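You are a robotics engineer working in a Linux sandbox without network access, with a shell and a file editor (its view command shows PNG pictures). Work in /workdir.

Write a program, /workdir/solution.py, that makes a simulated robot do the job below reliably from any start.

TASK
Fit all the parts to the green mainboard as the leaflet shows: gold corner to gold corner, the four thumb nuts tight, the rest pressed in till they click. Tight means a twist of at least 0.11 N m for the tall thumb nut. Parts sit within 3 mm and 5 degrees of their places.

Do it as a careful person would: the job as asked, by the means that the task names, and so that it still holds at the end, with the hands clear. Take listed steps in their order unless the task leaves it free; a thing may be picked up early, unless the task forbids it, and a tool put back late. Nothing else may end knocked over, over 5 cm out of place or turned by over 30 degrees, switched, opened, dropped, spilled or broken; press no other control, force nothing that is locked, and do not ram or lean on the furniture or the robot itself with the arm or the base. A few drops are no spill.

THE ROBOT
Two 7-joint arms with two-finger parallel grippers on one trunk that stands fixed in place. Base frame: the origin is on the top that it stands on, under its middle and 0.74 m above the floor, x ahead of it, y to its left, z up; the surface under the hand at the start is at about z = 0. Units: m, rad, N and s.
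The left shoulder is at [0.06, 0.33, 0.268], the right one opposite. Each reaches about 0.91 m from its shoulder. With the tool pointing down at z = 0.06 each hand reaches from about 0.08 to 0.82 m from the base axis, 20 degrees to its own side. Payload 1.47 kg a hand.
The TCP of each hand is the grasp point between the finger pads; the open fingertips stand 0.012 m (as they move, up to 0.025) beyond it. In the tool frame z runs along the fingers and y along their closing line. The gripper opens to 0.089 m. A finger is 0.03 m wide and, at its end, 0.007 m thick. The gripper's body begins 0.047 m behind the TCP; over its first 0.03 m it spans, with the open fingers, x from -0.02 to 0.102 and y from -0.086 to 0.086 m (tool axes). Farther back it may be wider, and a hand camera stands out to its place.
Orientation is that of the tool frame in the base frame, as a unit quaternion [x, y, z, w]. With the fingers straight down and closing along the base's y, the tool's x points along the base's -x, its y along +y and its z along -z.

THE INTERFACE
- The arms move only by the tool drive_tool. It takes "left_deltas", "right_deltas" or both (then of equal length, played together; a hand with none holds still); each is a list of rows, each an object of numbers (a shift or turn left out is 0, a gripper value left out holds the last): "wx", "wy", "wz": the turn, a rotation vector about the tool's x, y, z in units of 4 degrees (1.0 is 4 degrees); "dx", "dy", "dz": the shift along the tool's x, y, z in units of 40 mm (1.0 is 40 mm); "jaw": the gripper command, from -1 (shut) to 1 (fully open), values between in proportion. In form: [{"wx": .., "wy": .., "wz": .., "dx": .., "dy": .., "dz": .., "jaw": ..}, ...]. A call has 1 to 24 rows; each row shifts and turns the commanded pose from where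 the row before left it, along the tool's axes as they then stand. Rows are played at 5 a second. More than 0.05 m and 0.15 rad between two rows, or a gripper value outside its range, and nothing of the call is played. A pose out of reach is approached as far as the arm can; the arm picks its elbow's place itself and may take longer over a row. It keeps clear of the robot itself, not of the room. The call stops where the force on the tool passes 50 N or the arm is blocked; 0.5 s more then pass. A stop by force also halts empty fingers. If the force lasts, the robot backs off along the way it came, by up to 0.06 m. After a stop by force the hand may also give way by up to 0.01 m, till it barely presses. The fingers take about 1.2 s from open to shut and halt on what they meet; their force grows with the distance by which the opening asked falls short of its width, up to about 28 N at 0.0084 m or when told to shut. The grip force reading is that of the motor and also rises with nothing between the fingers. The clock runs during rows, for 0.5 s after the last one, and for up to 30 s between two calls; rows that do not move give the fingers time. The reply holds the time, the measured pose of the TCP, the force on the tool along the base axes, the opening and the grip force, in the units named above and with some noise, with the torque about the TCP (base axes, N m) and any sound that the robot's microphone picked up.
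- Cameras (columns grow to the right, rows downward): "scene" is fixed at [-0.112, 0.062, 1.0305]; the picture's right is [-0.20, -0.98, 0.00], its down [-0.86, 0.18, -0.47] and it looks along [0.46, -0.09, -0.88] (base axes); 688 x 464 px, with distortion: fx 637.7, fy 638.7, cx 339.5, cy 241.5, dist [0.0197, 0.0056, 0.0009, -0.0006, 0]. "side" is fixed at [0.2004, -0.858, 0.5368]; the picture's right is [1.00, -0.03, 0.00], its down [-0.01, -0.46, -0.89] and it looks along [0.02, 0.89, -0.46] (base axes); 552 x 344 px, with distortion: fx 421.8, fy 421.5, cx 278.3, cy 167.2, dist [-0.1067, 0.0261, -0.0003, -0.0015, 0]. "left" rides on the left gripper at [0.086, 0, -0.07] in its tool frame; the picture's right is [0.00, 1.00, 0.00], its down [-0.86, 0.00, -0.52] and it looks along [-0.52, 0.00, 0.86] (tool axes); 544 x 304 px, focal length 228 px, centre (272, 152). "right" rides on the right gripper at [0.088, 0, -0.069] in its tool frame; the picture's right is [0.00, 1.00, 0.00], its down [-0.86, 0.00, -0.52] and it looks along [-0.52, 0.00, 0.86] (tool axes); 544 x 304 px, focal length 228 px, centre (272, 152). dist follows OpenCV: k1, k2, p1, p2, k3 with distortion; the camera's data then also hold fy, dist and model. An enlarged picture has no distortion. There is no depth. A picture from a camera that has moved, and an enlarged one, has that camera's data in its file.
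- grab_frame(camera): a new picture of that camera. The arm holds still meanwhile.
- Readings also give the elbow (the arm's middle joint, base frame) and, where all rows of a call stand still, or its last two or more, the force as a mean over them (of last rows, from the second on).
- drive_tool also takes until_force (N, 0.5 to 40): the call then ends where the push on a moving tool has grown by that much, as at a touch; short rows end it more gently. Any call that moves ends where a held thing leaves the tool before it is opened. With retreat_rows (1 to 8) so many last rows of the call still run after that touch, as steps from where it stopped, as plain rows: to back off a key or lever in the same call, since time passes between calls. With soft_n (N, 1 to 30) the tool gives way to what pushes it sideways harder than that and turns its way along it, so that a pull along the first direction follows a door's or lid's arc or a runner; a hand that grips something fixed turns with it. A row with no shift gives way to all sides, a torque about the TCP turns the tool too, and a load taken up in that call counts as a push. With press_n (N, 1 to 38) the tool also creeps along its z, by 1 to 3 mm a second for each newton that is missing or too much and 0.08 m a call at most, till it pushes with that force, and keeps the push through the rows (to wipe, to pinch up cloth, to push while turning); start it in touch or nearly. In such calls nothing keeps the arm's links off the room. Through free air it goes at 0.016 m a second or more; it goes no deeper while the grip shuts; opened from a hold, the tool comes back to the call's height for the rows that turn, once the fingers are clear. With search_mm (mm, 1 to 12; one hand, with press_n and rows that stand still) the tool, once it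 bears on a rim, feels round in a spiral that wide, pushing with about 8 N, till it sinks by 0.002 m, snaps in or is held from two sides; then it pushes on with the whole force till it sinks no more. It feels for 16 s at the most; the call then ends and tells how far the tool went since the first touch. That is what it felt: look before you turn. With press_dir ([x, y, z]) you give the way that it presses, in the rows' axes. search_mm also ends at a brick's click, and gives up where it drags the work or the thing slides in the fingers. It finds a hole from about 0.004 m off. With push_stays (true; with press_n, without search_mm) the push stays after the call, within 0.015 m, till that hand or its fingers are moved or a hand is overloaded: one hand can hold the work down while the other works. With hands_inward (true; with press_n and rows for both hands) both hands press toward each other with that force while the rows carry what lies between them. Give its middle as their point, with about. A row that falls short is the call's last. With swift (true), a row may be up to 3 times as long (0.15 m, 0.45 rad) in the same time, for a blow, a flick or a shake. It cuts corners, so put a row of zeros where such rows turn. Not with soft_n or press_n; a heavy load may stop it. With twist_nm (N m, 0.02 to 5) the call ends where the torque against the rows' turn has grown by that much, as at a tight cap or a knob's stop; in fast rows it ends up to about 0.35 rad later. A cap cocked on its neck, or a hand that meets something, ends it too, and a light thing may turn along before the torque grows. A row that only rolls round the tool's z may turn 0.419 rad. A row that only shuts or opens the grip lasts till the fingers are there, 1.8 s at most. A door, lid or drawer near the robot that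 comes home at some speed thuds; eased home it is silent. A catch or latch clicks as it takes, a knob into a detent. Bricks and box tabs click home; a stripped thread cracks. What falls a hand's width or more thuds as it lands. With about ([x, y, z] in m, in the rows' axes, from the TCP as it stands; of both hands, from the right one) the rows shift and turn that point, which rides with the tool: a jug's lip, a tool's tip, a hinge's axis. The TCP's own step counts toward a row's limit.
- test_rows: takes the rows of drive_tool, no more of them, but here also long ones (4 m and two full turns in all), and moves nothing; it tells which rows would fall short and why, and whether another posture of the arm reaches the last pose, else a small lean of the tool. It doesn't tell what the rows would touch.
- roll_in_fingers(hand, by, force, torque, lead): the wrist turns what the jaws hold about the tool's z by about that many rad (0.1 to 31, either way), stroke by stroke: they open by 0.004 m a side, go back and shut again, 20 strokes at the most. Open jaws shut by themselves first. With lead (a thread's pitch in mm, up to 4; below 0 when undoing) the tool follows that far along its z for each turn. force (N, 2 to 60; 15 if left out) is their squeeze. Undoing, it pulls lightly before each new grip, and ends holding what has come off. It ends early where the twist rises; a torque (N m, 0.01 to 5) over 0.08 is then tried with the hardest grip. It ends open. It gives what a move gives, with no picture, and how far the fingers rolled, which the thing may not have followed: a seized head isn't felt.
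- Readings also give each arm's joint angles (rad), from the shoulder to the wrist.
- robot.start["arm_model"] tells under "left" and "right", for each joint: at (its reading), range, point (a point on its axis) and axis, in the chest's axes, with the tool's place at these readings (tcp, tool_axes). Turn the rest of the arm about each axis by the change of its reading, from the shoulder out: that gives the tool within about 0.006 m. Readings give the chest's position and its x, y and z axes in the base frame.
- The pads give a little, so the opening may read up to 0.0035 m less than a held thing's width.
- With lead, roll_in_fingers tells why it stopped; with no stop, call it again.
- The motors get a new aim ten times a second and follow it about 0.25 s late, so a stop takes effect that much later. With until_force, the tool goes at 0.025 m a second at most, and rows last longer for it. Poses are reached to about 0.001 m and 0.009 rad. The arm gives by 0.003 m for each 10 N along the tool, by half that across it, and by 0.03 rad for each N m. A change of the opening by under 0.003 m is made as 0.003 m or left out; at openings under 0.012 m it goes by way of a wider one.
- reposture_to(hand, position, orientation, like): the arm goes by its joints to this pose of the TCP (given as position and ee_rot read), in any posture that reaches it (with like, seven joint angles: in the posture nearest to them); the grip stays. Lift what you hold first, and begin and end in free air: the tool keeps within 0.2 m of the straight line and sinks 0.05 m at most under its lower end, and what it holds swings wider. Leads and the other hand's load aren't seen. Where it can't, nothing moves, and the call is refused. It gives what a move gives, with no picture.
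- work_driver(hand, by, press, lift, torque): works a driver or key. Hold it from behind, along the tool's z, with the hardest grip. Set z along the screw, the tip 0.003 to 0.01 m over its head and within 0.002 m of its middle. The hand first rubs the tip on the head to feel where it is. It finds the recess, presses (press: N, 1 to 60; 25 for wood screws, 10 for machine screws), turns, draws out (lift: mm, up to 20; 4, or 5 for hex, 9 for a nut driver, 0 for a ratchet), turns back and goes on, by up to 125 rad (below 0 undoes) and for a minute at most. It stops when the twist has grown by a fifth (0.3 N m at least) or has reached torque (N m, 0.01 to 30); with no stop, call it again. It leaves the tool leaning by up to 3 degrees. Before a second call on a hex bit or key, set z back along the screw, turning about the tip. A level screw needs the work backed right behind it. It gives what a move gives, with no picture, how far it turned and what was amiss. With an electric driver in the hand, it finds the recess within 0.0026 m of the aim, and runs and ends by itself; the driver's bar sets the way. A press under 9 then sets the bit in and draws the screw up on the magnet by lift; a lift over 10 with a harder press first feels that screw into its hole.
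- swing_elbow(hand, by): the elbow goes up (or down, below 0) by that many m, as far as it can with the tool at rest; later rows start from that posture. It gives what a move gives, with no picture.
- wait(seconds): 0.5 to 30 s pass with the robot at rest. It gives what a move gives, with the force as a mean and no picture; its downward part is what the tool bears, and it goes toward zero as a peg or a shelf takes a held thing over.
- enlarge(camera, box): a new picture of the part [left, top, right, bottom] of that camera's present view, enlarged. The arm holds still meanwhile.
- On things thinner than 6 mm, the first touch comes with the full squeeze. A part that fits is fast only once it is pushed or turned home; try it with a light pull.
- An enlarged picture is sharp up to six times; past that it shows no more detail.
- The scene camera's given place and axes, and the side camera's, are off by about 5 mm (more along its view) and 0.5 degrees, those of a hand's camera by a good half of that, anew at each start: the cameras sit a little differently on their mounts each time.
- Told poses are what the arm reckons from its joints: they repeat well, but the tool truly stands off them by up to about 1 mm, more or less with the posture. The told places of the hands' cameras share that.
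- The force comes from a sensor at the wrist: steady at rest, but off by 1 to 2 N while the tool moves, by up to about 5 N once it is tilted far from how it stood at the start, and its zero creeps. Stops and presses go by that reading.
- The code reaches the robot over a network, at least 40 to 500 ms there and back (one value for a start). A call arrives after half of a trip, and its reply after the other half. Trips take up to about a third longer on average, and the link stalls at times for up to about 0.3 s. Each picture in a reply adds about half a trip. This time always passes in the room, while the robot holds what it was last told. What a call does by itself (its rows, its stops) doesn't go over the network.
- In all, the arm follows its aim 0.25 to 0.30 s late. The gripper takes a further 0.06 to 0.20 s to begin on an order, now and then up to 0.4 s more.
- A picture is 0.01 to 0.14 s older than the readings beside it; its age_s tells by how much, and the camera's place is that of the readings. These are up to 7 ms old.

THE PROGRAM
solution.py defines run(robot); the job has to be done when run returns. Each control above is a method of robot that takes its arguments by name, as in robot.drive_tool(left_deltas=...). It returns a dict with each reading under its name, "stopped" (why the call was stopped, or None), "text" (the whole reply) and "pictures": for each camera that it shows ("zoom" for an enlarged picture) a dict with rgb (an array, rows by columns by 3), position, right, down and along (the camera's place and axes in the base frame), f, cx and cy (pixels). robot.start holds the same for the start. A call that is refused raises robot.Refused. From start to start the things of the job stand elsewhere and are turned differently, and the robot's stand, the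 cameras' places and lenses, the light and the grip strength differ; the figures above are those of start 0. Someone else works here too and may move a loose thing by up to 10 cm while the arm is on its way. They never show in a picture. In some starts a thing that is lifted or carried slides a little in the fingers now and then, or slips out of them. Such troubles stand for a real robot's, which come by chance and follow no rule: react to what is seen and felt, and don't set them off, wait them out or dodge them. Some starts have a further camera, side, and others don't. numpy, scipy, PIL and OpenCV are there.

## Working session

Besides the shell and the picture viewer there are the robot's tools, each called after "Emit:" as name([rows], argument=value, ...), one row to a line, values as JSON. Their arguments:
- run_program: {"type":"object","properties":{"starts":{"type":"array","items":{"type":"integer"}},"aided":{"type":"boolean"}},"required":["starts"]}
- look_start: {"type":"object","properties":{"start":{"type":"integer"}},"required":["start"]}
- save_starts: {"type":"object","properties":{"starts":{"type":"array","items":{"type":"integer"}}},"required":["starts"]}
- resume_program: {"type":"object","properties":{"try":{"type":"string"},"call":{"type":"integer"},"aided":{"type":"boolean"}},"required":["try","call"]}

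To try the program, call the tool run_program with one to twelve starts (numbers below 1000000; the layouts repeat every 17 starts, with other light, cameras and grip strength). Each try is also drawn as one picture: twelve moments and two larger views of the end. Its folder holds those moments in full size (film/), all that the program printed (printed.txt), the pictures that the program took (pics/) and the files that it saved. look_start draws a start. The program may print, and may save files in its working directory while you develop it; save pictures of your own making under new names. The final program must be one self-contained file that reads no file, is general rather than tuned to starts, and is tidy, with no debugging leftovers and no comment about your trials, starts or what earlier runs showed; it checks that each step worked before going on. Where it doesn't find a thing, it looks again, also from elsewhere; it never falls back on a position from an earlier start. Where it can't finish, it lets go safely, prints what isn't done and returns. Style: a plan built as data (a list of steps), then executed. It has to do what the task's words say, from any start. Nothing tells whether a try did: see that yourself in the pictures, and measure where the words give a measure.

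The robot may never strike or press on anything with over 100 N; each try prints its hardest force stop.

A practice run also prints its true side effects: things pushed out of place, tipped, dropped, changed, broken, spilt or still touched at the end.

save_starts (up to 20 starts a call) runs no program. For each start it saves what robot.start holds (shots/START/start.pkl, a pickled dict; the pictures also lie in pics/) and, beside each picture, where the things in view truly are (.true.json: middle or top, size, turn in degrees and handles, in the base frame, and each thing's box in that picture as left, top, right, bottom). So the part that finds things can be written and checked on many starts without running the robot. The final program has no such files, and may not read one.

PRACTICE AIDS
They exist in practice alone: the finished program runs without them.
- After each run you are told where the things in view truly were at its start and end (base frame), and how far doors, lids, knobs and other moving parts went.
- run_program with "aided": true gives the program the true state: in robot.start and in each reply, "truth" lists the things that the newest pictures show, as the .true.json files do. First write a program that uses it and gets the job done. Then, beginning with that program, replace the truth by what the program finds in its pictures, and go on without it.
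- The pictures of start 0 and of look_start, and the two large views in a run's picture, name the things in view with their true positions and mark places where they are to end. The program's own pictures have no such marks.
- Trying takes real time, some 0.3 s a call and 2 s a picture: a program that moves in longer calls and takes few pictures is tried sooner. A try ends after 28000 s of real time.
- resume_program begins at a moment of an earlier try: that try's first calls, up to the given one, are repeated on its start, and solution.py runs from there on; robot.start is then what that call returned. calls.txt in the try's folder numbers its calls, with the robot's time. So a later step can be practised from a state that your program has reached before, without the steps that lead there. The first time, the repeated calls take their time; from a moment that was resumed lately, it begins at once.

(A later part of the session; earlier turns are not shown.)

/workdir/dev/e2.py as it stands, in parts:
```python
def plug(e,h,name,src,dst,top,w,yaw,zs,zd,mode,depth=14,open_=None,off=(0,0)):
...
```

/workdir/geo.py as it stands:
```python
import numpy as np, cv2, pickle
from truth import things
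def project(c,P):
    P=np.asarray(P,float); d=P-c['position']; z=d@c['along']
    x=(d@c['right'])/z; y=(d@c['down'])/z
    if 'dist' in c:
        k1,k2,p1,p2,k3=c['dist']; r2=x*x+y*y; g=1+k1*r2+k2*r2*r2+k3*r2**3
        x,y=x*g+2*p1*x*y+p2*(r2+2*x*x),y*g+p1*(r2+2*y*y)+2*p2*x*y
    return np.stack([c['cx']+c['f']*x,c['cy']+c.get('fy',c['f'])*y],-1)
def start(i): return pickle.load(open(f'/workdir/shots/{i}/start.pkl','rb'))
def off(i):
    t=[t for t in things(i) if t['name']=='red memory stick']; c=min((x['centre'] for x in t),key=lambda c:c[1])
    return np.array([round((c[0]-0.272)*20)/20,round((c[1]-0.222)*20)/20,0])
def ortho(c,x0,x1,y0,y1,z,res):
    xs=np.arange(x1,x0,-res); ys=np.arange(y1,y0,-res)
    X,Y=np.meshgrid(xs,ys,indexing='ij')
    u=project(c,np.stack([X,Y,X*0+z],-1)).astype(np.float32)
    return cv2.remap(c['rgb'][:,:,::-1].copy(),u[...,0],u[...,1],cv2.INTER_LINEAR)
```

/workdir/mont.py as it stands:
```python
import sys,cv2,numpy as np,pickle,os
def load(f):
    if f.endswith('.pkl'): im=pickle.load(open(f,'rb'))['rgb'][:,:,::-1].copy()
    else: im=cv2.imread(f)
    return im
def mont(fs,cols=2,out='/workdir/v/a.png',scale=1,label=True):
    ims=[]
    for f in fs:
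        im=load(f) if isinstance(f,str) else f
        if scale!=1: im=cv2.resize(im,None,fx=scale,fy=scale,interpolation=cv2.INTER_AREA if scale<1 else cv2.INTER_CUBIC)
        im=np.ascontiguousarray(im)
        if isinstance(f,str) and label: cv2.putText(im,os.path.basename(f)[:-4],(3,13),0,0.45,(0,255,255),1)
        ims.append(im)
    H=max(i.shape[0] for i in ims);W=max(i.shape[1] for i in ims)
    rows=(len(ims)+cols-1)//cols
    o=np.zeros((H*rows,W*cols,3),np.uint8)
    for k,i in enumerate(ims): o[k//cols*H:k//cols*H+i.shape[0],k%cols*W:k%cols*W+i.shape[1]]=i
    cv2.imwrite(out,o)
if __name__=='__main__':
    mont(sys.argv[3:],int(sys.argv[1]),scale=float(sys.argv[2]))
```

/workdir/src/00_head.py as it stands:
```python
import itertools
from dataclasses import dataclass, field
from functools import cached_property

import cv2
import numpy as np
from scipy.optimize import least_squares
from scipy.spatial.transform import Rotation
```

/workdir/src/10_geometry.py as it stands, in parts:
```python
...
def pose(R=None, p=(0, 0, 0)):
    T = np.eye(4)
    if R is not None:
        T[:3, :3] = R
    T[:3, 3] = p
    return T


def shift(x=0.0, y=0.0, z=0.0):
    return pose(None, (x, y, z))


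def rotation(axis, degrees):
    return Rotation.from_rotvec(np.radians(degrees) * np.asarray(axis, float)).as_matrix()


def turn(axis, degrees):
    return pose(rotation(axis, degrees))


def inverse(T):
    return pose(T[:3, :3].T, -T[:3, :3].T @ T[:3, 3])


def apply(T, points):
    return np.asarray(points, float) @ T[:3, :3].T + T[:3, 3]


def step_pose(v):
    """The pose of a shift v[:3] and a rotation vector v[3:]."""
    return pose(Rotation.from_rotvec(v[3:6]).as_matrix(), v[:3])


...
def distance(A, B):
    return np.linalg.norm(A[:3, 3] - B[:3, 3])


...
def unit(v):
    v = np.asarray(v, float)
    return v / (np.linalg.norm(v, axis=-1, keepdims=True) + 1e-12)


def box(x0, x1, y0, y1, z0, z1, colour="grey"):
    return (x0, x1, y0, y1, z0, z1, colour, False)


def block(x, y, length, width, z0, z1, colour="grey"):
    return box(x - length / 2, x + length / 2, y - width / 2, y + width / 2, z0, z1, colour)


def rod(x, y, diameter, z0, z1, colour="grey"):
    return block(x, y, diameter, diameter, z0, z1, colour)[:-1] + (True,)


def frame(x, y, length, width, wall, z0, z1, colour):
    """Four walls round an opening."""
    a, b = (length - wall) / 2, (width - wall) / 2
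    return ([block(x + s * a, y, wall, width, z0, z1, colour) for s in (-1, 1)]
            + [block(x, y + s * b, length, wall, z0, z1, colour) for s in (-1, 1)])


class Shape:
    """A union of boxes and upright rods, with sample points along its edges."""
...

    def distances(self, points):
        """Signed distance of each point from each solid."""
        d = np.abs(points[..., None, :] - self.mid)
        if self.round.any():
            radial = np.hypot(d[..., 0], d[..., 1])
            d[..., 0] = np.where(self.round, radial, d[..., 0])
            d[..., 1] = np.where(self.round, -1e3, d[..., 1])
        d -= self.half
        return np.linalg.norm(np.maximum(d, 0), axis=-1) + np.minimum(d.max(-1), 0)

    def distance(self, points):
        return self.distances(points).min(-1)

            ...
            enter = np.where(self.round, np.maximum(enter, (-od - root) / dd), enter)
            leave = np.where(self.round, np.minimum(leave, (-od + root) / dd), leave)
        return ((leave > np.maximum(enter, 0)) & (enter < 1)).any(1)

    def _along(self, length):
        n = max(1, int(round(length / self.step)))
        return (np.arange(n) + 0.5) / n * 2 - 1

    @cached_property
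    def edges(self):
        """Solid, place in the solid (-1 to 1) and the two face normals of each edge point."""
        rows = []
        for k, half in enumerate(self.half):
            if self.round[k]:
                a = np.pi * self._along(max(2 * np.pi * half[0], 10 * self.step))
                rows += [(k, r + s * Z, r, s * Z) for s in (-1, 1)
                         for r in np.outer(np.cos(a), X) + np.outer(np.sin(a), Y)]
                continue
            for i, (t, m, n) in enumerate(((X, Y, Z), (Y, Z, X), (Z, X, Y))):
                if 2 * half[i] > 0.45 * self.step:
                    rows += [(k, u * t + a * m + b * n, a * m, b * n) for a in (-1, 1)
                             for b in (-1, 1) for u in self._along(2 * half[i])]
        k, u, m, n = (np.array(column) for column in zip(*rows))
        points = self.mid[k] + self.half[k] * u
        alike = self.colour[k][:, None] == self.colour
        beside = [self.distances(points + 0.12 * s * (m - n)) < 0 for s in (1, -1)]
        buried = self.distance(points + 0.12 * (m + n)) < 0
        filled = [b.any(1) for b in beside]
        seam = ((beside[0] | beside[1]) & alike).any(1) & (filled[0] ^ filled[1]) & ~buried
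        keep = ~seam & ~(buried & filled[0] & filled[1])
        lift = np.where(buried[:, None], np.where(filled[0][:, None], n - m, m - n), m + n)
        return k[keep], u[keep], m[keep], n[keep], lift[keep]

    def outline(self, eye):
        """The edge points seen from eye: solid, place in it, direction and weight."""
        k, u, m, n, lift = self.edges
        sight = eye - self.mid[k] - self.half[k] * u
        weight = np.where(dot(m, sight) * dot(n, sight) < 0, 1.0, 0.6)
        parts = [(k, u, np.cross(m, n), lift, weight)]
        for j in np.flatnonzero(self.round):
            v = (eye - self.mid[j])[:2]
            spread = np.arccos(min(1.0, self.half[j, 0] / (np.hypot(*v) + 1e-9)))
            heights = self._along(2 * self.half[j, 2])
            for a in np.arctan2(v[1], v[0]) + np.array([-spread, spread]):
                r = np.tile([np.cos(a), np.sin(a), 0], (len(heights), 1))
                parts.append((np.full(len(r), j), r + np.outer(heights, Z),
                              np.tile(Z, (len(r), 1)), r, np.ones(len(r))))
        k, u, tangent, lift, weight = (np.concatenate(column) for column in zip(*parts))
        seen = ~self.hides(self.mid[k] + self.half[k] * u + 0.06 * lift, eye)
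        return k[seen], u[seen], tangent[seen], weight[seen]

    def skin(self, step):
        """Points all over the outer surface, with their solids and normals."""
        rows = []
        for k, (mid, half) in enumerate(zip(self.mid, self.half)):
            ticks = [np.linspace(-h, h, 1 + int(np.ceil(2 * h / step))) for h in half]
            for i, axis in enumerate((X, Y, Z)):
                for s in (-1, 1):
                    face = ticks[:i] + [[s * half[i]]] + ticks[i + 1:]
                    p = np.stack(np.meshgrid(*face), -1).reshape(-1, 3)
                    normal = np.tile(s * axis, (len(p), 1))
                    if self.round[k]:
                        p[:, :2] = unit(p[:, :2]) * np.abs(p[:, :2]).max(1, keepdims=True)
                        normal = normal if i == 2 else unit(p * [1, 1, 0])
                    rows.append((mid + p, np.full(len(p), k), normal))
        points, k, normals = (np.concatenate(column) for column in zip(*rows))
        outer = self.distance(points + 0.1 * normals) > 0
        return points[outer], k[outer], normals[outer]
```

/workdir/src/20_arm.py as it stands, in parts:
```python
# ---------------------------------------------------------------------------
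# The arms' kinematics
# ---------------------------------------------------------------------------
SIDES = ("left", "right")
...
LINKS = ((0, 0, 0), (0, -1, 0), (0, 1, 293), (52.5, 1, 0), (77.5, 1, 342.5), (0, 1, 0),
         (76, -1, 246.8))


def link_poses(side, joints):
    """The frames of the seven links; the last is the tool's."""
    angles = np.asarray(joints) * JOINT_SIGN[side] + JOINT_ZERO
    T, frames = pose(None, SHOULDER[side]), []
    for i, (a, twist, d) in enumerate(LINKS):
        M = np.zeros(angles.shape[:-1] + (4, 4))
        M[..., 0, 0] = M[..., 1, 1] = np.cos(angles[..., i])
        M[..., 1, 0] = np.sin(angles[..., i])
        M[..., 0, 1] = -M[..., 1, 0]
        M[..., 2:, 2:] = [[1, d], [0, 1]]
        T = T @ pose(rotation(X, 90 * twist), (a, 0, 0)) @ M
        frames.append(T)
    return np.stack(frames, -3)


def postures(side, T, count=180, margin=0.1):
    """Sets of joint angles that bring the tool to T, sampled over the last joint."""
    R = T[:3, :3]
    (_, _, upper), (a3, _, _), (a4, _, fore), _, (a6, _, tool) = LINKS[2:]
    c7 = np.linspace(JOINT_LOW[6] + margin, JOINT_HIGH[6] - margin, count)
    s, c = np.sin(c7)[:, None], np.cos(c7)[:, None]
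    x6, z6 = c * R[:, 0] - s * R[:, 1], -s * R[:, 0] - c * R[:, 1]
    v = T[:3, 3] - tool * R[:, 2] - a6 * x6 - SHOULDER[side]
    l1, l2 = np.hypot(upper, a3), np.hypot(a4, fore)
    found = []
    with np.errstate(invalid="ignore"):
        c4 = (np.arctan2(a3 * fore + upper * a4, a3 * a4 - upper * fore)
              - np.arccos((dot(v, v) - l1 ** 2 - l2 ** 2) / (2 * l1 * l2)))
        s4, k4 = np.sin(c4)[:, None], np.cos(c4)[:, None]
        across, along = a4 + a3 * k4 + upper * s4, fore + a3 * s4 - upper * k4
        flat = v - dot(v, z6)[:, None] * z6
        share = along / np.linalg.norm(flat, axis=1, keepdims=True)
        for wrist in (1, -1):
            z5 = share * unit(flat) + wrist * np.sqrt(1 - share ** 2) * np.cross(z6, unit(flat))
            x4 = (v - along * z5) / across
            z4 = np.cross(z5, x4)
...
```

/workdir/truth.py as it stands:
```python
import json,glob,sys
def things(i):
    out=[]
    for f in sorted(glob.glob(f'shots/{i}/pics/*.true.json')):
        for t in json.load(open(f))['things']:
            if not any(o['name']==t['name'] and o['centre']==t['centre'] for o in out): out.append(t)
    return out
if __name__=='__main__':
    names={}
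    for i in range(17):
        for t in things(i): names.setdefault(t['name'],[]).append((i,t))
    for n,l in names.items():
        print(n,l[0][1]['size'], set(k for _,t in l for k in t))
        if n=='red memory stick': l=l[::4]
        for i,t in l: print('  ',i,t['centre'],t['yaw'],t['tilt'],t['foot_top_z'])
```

View /workdir/v/a.png

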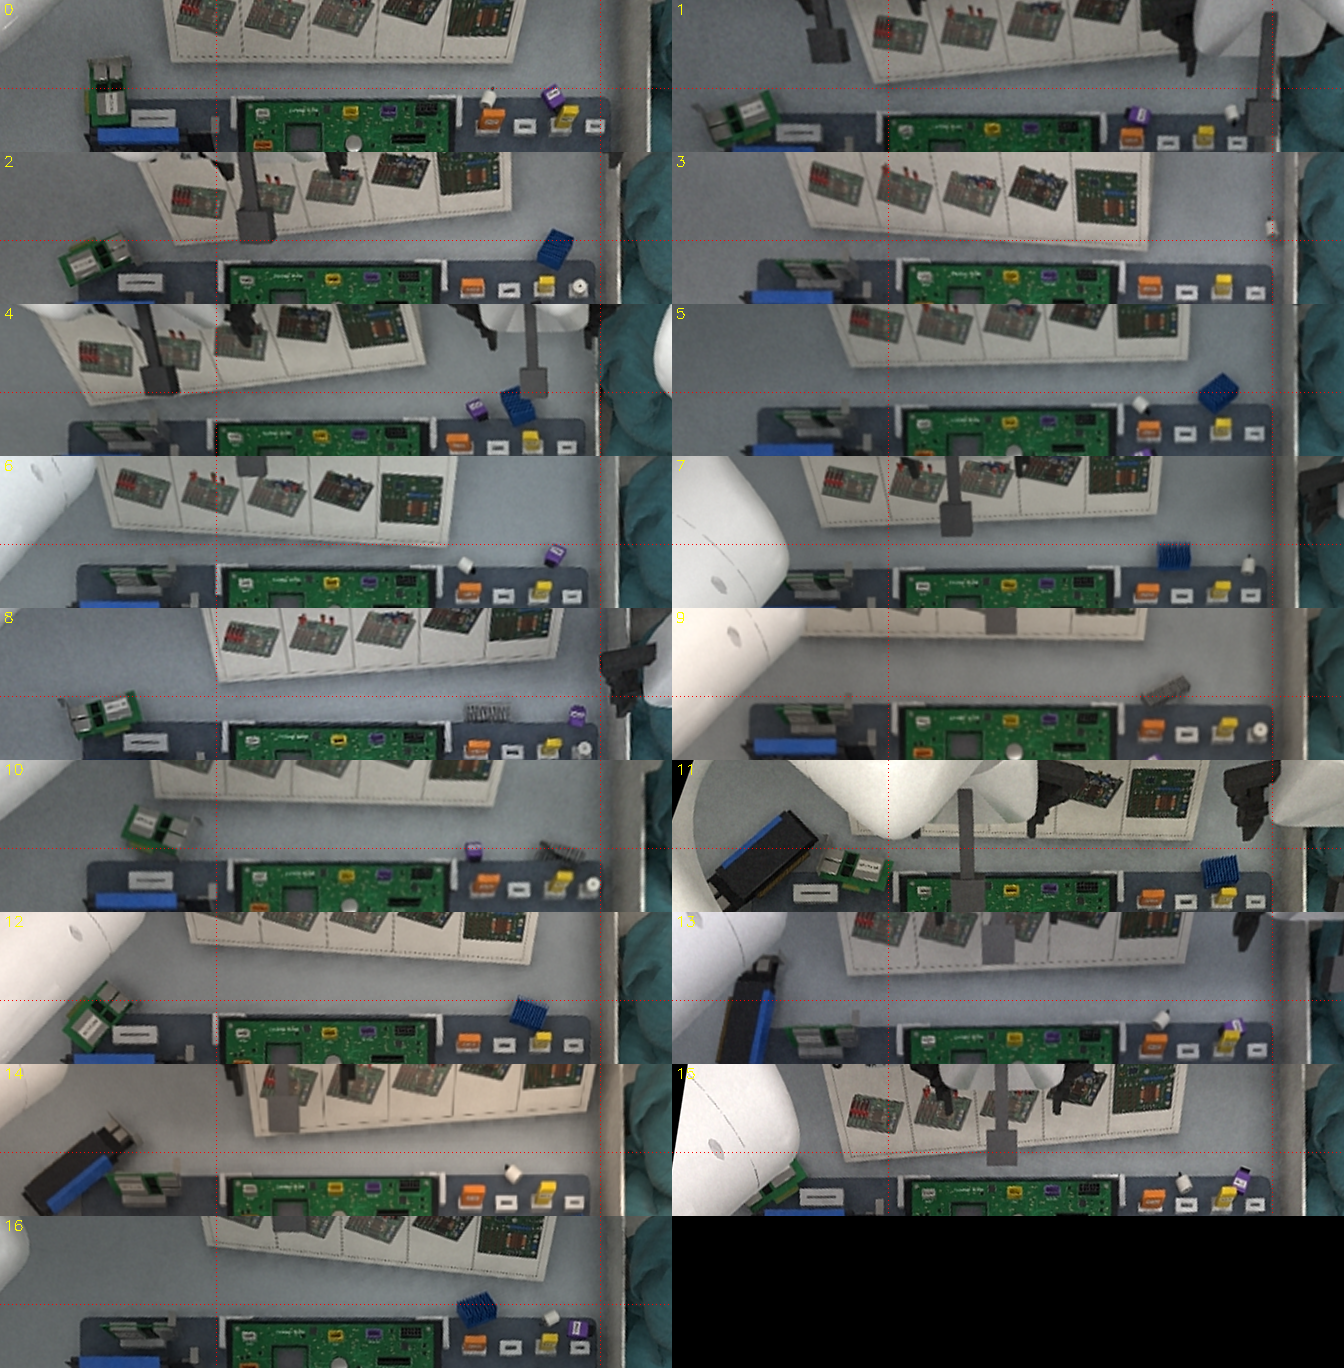

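```bash
cd /workdir
python3 - <<'E'
import re
s=open('/workdir/src/10_geometry.py').read()
i=s.index('    def skin(self, step):')
s=s[:i]+'''    @cached_property
    def skin(self):
        """Points spread over the outer surface, with their solids and normals."""
        rows = []
        for k, (mid, half) in enumerate(zip(self.mid, self.half)):
            ticks = [h * self._along(2 * h) for h in half]
            for i, axis in enumerate((X, Y, Z)):
                for s in (-1, 1):
                    face = ticks[:i] + [[s * half[i]]] + ticks[i + 1:]
                    p = np.stack(np.meshgrid(*face), -1).reshape(-1, 3)
                    normal = np.tile(s * axis, (len(p), 1))
                    if self.round[k]:
                        p[:, :2] = unit(p[:, :2]) * np.abs(p[:, :2]).max(1, keepdims=True)
                        normal = normal if i == 2 else unit(p * [1, 1, 0])
                    rows.append((mid + p, np.full(len(p), k), normal))
        points, k, normals = (np.concatenate(column) for column in zip(*rows))
        outer = self.distance(points + 0.03 * normals) > 0
        return points[outer], k[outer], normals[outer]

    @cached_property
    def wire(self):
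        """Points along the edges of all solids, corners included."""
        points = []
        for mid, half, is_round in zip(self.mid, self.half, self.round):
            step = max(3.0, min(half.min() / 2, half.max() / 8, 15))
            ticks = [np.linspace(-h, h, 1 + int(np.ceil(2 * h / step))) for h in half]
            if is_round:
                a = np.linspace(0, 2 * np.pi, 12, endpoint=False)
                points += [mid + np.stack([half[0] * np.cos(a), half[0] * np.sin(a), 0 * a + z], 1)
                           for z in ticks[2]]
                continue
            for i in range(3):
                lines = [t if j == i else t[[0, -1]] for j, t in enumerate(ticks)]
                points.append(mid + np.stack(np.meshgrid(*lines), -1).reshape(-1, 3))
        return np.unique(np.concatenate(points).round(2), axis=0)

    @cached_property
    def balls(self):
        """Rows of centre and radius: spheres that cover the shape."""
        rows = []
        for mid, half in zip(self.mid, self.half):
            n = np.ceil(half / max(17, half.min()) - 1e-6).astype(int)
            cells = np.meshgrid(*[((np.arange(k) + 0.5) / k * 2 - 1) * h for k, h in zip(n, half)])
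            rows += [(*(mid + c), 0.9 * np.linalg.norm(half / n))
                     for c in np.stack(cells, -1).reshape(-1, 3)]
        return np.array(rows)

    def nearness(self, points, enough):
        """Each point's distance from the shape, told only up to enough."""
        result = np.full(points.shape[:-1], float(enough))
        near = ((points > self.low - enough) & (points < self.high + enough)).all(-1)
        if near.any():
            p = points[near]
            low, high, best = p.min(0) - enough, p.max(0) + enough, result[near]
            which = np.flatnonzero(((self.mid + self.half > low) & (self.mid - self.half < high)).all(1))
            for chunk in np.array_split(which, 1 + len(which) * len(p) // 200000):
                if len(chunk):
                    best = np.minimum(best, self.distances(p, chunk).min(-1))
            result[near] = best
        return result


def gap(a, A, b, B, enough=6.0):
    """The distance between shape a at pose A and shape b at pose B, up to enough."""
    T = inverse(B) @ A
    if np.linalg.norm(apply(T, a.centre) - b.centre) > a.radius + b.radius + enough:
        return enough
    return min(b.nearness(apply(T, a.wire), enough).min(),
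               a.nearness(apply(inverse(T), b.wire), enough).min())
'''
s=s.replace('''    def distances(self, points):
        """Signed distance of each point from each solid."""
        d = np.abs(points[..., None, :] - self.mid)
        if self.round.any():
            radial = np.hypot(d[..., 0], d[..., 1])
            d[..., 0] = np.where(self.round, radial, d[..., 0])
            d[..., 1] = np.where(self.round, -1e3, d[..., 1])
        d -= self.half
        return np.linalg.norm(np.maximum(d, 0), axis=-1) + np.minimum(d.max(-1), 0)
''','''    def distances(self, points, which=slice(None)):
        """Signed distance of each point from each solid."""
        x, y, z = (np.abs(points[..., i, None] - self.mid[which, i]) for i in range(3))
        is_round = self.round[which]
        if is_round.any():
            x, y = np.where(is_round, np.sqrt(x * x + y * y), x), np.where(is_round, -1e3, y)
        x, y, z = (d - half for d, half in zip((x, y, z), self.half[which].T))
        outside = np.sqrt(sum(np.maximum(d, 0) ** 2 for d in (x, y, z)))
        return outside + np.minimum(np.maximum(np.maximum(x, y), z), 0)
''')
s=s.replace('''def apply(T, points):
    return np.asarray(points, float) @ T[:3, :3].T + T[:3, 3]
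''','''def apply(T, points):
    return np.asarray(points, float) @ T[:3, :3].T + T[:3, 3]


def apply_each(poses, points):
    """The points under each of many poses."""
    return points @ poses[:, :3, :3].swapaxes(1, 2) + poses[:, None, :3, 3]
''')
open('/workdir/src/10_geometry.py','w').write(s)

s=open('/workdir/src/20_arm.py').read()
s=s.replace('''        T = T @ pose(rotation(X, 90 * twist), (a, 0, 0)) @ M
''','''        T = T @ TWISTS[twist] @ shift(a) @ M
''').replace('''         (76, -1, 246.8))
''','''         (76, -1, 246.8))
TWISTS = {k: turn(X, 90 * k) for k in (-1, 0, 1)}

# Spheres round the arm: link, centre in that link's frame, radius.
ARM_BALLS = np.array([
    (0, 0, 0, 0, 80), (2, 0, 0, -215, 66), (2, 0, 0, -145, 54), (2, 18, 0, -72, 58),
    (3, 0, 0, 0, 72), (3, 48, -52, 0, 58), (3, 77, -115, 0, 48), (3, 77, -170, 0, 46),
    (4, 0, 0, -112, 52), (4, 0, 0, -56, 58), (4, 0, 0, 0, 62), (5, 76, 5, 0, 52),
    (5, 76, 60, 0, 46)], float)

# The hand camera in the tool's frame, as its maker gives it.
LENS = pose(np.array([[0, 1, 0], [-0.8566, 0, -0.516], [-0.516, 0, 0.8566]]).T, (87, 0, -70))
FULL_OPENING = 89.0
PAD_HALF = 16.0


def tip(width):
    """How far the fingertips stand beyond the TCP at this opening."""
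    return np.sqrt(55 ** 2 - (width / 2 - 9) ** 2) - 30


@lru_cache(None)
def _gripper(width):
    w, t = width / 2, tip(width)
    finger = [(PAD_HALF, w, w + 7, t - 41, t), (8, w + 7, w + 13.5, t - 56, t - 8),
              (14, w + 6, w + 30, t - 66, t - 43), (14, w + 20, w + 50, t - 82, t - 56)]
    return Shape(
        [box(-x, x, *sorted((s * y0, s * y1)), z0, z1)
         for x, y0, y1, z0, z1 in finger for s in (-1, 1)]
        + [box(-27, 27, -51, 51, -75, -46), box(-36, 36, -51, 51, -150, -75),
           box(-56, -33, -17, 17, -120, -80), box(75, 108, -15, 15, -98, -65),
           box(35, 85, -7, 7, -128, -92), rod(0, 0, 78, -190, -150)])


def gripper(width):
    """The gripper's shape in the tool's frame."""
    return _gripper(round(float(np.clip(width, 0, FULL_OPENING))))
''')
s=s.replace("# The arms' kinematics","# The arms and grippers")
open('/workdir/src/20_arm.py','w').write(s)
s=open('/workdir/src/00_head.py').read()
s=s.replace('import cached_property','import cached_property, lru_cache')
open('/workdir/src/00_head.py','w').write(s)
E
cat > src/40_models.py <<'E'
# ---------------------------------------------------------------------------
# The things. In the board's frame x runs to the right, y away from the reader
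# of its print and z up from the bench. A part's origin is the middle of its foot.
# ---------------------------------------------------------------------------

PCB_TOP = 28.0
CORNERS = [(i, j) for i in (-1, 1) for j in (-1, 1)]
CPU_AT = np.array([31.0, -40.0])
STUDS = [CPU_AT + (34 * i, 29 * j) for i, j in CORNERS]
MEMORY_SLOTS = [(x, -38.0) for x in (-33, -57, -81, -105)]


def socket(x, y, length, width, top, colour, wall=1.3):
    return frame(x, y, length, width, wall, PCB_TOP, top, colour)


def cpu_guides():
    x, y = CPU_AT
    return [block(x + i * a, y + j * b, length, width, PCB_TOP, 35.1,
                  "gold" if i == j == -1 else "black") for i, j in CORNERS
            for a, b, length, width in ((17.25, 21.5, 10.7, 2.2), (21.5, 17.25, 2.2, 10.7))]


def fins(count, length, width, thickness, z0, z1, colour):
    ends = (length - thickness) / 2
    return [block(x, 0, thickness, width, z0, z1, colour) for x in np.linspace(-ends, ends, count)]


BOARD = Shape(
    [box(-120.5, 123.5, -110, 110, 26.4, PCB_TOP, "green"),
     block(*CPU_AT, 31, 31, PCB_TOP, 32.2, "gold"), rod(9.5, 58, 20, PCB_TOP, 32.6, "metal"),
     box(83, 109, 92.8, 102, PCB_TOP, 38.4, "black"),
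     box(103.4, 124.5, -74, -40, PCB_TOP, 41.5, "blue")]
    + [box(103.4, 124.5, y0, y1, PCB_TOP, top, "metal")
       for y0, y1, top in ((-17.2, 2, 55), (-38.3, -22.3, 44.5), (-96, -80, 55))]
    + socket(-100, 94, 15.2, 7.9, 35.7, "white") + socket(-100, 56, 21.5, 8.3, 35.7, "orange")
    + socket(5, 94, 17.2, 9.7, 38.7, "yellow") + socket(51, 97, 18.4, 9.3, 35.7, "purple")
    + socket(75, 64, 40.7, 7.9, 36.4, "black") + socket(37, 27, 90.7, 8, 36.5, "blue")
    + socket(-51, 66, 44.3, 34.3, 33.3, "black") + socket(31, -98, 62.2, 16.5, 33.3, "black")
    + [block(*at, 7.6, 139.8, PCB_TOP, 34.9, "black") for at in MEMORY_SLOTS] + cpu_guides()
    + [rod(*at, d, z0, z1, "metal") for at in STUDS
       for d, z0, z1 in ((8, PCB_TOP, 39.75), (5, 39.75, 53.35))]
    + [block(85.1, y, 8.3, 8.3, PCB_TOP, 34.8, "black") for y in range(-78, 0, 12)]
    + [rod(95.9, y, 6, PCB_TOP, 35.6, "metal") for y in range(-78, 0, 12)], step=4)

# The mat that carries the board, with its tray and the parts' holders.
MAT = Shape(
    [box(-315, 322, -125, 120, 0, 10, "mat"), box(-124, 127, -115, 115, 10, 26, "black"),
     block(-288.5, -80.3, 22, 22, 10, 22, "white")]
    + [block(1.5 + 129 * i, 102 * j, 7, 36, 10, 24, "white") for i, j in CORNERS]
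    + [block(1.5 + 113 * i, 117.5 * j, 26, 5, 10, 24, "white") for i, j in CORNERS]
    + [block(x, y, length, width, 10, top, "white") for x, y, length, width, top in (
        (173.7, 84.8, 29, 16, 18.6), (218.7, 84.8, 26, 17, 18.8), (261.8, 84.8, 24.5, 17.2, 21.6),
        (303.5, 84.8, 23, 15.8, 18.3), (-242, 49.4, 104, 21, 19), (-232, 95.3, 54, 21, 19),
        (197.3, -25.3, 49, 9, 17), (197.3, -84.7, 49, 9, 17))]
    + [block(-161.6 - 28 * k, -48.5, 12.5, 140, 10, 17.7, "white") for k in range(4)]
    + [rod(x, y, 4.6, 10, 19.7, "metal") for x in (265, 309) for y in (-35, -85)], step=8)

LEAFLET = Shape([box(-210, 210, 0, 3, 0, 297, "white")], step=12)
LEAFLET_LEAN = turn(X, -29)
RAG_BOX = Shape(frame(0, 0, 195, 265, 4, 0, 95, "white") + [block(0, 0, 140, 200, 0, 135, "rags")],
                step=8)


@dataclass(eq=False)
class Kind:
    """A kind of part. Each grip is a solid and the axis along which the jaws span it."""
    name: str
    colour: str
    solids: list
    grips: list
    mouth: float
    symmetry: int = 2
    bulk: list = None
    mass: float = 0.02

    @cached_property
    def shape(self):
        """As the cameras see it."""
        size = Shape(self.solids).radius
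        return Shape(self.solids, step=float(np.clip(size / 16, 1.2, 3.5)))

    @cached_property
    def body(self):
        """As the fingers meet it."""
        return Shape(self.bulk or self.solids)


def module(name, colour, plug, length, width, height, mouth):
    case = block(0, 0, length, width, plug[2], height, colour)
    return Kind(name, colour, [block(0, 0, *plug[:2], 0, plug[2], "plug"), case],
                [(case, 1), (case, 0)], mouth)


def heat_sink(name, colour, count, length, width, height, mass):
    whole = block(0, 0, length, width, 0, height, colour)
    return Kind(name, colour, [block(0, 0, length, width, 0, 5.5, colour)]
                + fins(count, length, width, 1.6, 5.5, height, colour),
                [(whole, 1), (whole, 0), (whole, 2)], 33.3, bulk=[whole], mass=mass)


PROCESSOR = Kind(
    "processor", "metal",
    [block(0, 0, 38, 38, 0, 1.5, "green"), block(0, 0, 32.4, 32.4, 1.5, 5, "metal"),
     box(-16, -11.5, -16, -11.5, 4.9, 5.06, "gold")],
    [(block(0, 0, 38, 38, 0, 5), axis) for axis in (0, 1)], 35.1, symmetry=1,
    bulk=[block(0, 0, 38, 38, 0, 5)])
BLUE_SINK = heat_sink("blue heat sink", "blue", 11, 40, 30, 19, 0.03)
NARROW_SINK = heat_sink("narrow heat sink", "metal", 16, 58, 12, 22, 0.03)
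COPPER_SINK = Kind(
    "copper heat sink", "copper",
    [block(0, 0, 84, 76, 4, 7, "copper"), block(0, 0, 32, 32, 0, 4, "copper")]
    + fins(15, 50, 75, 1.2, 7, 29, "copper")
    + [rod(34 * i, 29 * j, 6.2, 6.95, 7.05, "hole") for i, j in CORNERS],
    [(block(0, 0, 50, 75, 7, 29), 0), (block(0, 0, 50, 75, 7, 29), 1)], 49.4, mass=0.36,
    bulk=[block(0, 0, 84, 76, 4, 7), block(0, 0, 32, 32, 0, 4), block(0, 0, 50, 75, 7, 29)])
NUT = Kind(
    "thumb nut", "metal",
    [rod(0, 0, 10.6, 0, 2, "metal"), rod(0, 0, 9.1, 2, 27.5, "metal"),
     rod(0, 0, 19.6, 27.5, 42, "metal")],
    [(rod(0, 0, 20, 28, 42), 0), (rod(0, 0, 11, 0, 28), 0)], 53.35, symmetry=0, mass=0.03,
    bulk=[rod(0, 0, 20, 28, 42), rod(0, 0, 11, 0, 28)])
MEMORY = Kind(
    "memory stick", "red",
    [block(0, 0, 1.4, 133, 0, 31, "plug"), block(0, 0, 6.6, 128.5, 6.8, 31.7, "red"),
     box(-3.36, 3.36, 43, 58, 19.5, 31.76, "white")],
    [(block(0, 0, 6.8, 128, 7, 32), 0), (block(0, 0, 1.4, 128, 0, 32), 2)], 34.9, symmetry=1)
SECURITY = module("security module", "purple", (13, 4, 7), 18.7, 9.6, 31, 35.7)
KEY = module("licence key", "yellow", (12, 4.5, 10.5), 18, 9, 46, 38.7)
BOOT = module("boot module", "orange", (16, 3, 7), 25.8, 9, 39, 35.7)
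BEEPER = Kind(
    "beeper", "white",
    [block(0, 0, 10, 2.6, 0, 7, "black"), rod(0, 0, 15.9, 7, 21.8, "white"),
     rod(0, 0, 2.7, 21.75, 21.85, "hole")],
    [(rod(0, 0, 16, 7, 22), 0)], 35.7)
GRAPHICS = Kind(
    "graphics card", "blue",
    [block(0, 0, 84.5, 1.6, 0, 7.5, "gold"), box(-61, 86.5, -0.8, 0.8, 7.5, 61.8, "black"),
     box(-58, 58.8, -6.5, 6.5, 9, 61.4, "black"), box(-45, 48.3, -7.5, 7.5, 53.7, 61.7, "blue"),
     box(72, 86.5, -2.5, 7.3, 15, 30.6, "metal"), box(72, 86.5, -2.5, 7.3, 37, 53.7, "metal"),
     box(86.5, 87.5, -3, 14.8, 7.5, 69.6, "metal")],
    [(box(-45, 48, -7.5, 7.5, 40, 62), 1), (box(-42, 42, -0.8, 0.8, 0, 62), 2)], 36.5,
    symmetry=1, mass=0.15)
NETWORK = Kind(
    "network card", "green",
    [block(0, 0, 34.6, 1.6, 0, 7.5, "gold"), box(-34, 48, -0.8, 0.8, 7.5, 51.4, "green"),
     box(-23.9, 8, -4.9, 4.9, 15.9, 49.2, "metal"), box(48, 49, -2.9, 15, 7.5, 59.5, "metal")]
    + [box(12, 22.8, -3.6, 3.6, z, z + 13, "black") for z in (16.5, 34)]
    + [box(27, 48, -5, 5, z, z + 16, "metal") for z in (13.8, 32.6)],
    [(box(-24, 8, -5, 5, 16, 49), 1), (box(-17, 17, -0.8, 0.8, 0, 51.4), 2),
     (box(-34, -18, -0.8, 0.8, 7.5, 51.4), 2)], 36.4, symmetry=1, mass=0.04)


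@dataclass(frozen=True)
class Step:
    """Fit one part of this kind at this seat on the board, and fasten it in this way."""
    kind: Kind
    seat: tuple
    fastening: str


PLAN = [
    Step(PROCESSOR, (*CPU_AT, 32.2), "lay"),
    Step(BLUE_SINK, (-51, 66, 29), "click"),
    Step(NARROW_SINK, (31, -98, 29), "click"),
    Step(COPPER_SINK, (*CPU_AT, 37.2), "lay"),
    *[Step(NUT, (*STUDS[k], 44.2), "screw") for k in (0, 3, 1, 2)],
    *[Step(MEMORY, (*at, 29), "click") for at in MEMORY_SLOTS],
    Step(SECURITY, (51, 97, 28.8), "click"),
    Step(KEY, (5, 94, 28.8), "click"),
    Step(BEEPER, (-100, 94, 28.8), "click"),
    Step(BOOT, (-100, 56, 28.8), "click"),
    Step(GRAPHICS, (37, 27, 29), "click"),
    Step(NETWORK, (75, 64, 29), "click"),
]
E
cat > lib.py <<'E'
import glob,pickle,os,sys,time
for _f in sorted(glob.glob('/workdir/src/*.py')): exec(compile(open(_f).read(),_f,'exec'))
from mont import mont
import geo,truth
np.set_printoptions(precision=2,suppress=True,linewidth=200)
WB=np.array([[0,1,0],[-1,0,0],[0,0,1.]])
def boardof(st): return pose(WB,geo.off(st%17)*1000+[320,60,0])
def overlay(v,items,gamma=0.75,r=10):
    im=np.ascontiguousarray((255*(v.rgb[:,:,::-1]/255)**gamma).astype(np.uint8))
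    for it in items:
        sh,T=it[:2]; col=it[2] if len(it)>2 else (0,0,255)
        k,u,t,w=sh.outline(apply(inverse(T),v.eye))
        for p in v.project(apply(T,sh.mid[k]+sh.half[k]*u)):
            if np.abs(p).max()<2000: cv2.circle(im,(int(p[0]*16),int(p[1]*16)),r,col,-1,cv2.LINE_AA,4)
    return im
E
cat > t_balls.py <<'E'
from lib import *
ims=[]
for st in (0,7):
  s=geo.start(st)
  for cam in ('scene','side'):
    c=s['pictures'][cam]; k=1.0 if cam=='scene' else 1.25; im=cv2.resize(np.ascontiguousarray(c['rgb'][:,:,::-1]),None,fx=k,fy=k)
    for h in SIDES:
        F=link_poses(h,np.array(s[h+'_joint angles']))
        B=[(apply(F[int(b[0])],b[1:4]),b[4]) for b in ARM_BALLS]
        for p,r in B:
            u=geo.project(c,p/1000)*k; z=(p/1000-c['position'])@c['along']
            if np.abs(u).max()<1500: cv2.circle(im,(int(u[0]),int(u[1])),int(k*c['f']*r/1000/z),(0,0,255),1)
        for u in geo.project(c,apply(F[6],gripper(89).wire)/1000)*k:
            if np.abs(u).max()<1500: cv2.circle(im,(int(u[0]),int(u[1])),0,(0,255,0),-1)
    ims.append(im)
mont(ims,2)
print(len(gripper(20).wire),len(gripper(20).balls),len(BOARD.wire),len(MAT.wire),len(BOARD.solids))
E
python3 t_balls.py
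```

```text
1608 33 4708 4148 74
```

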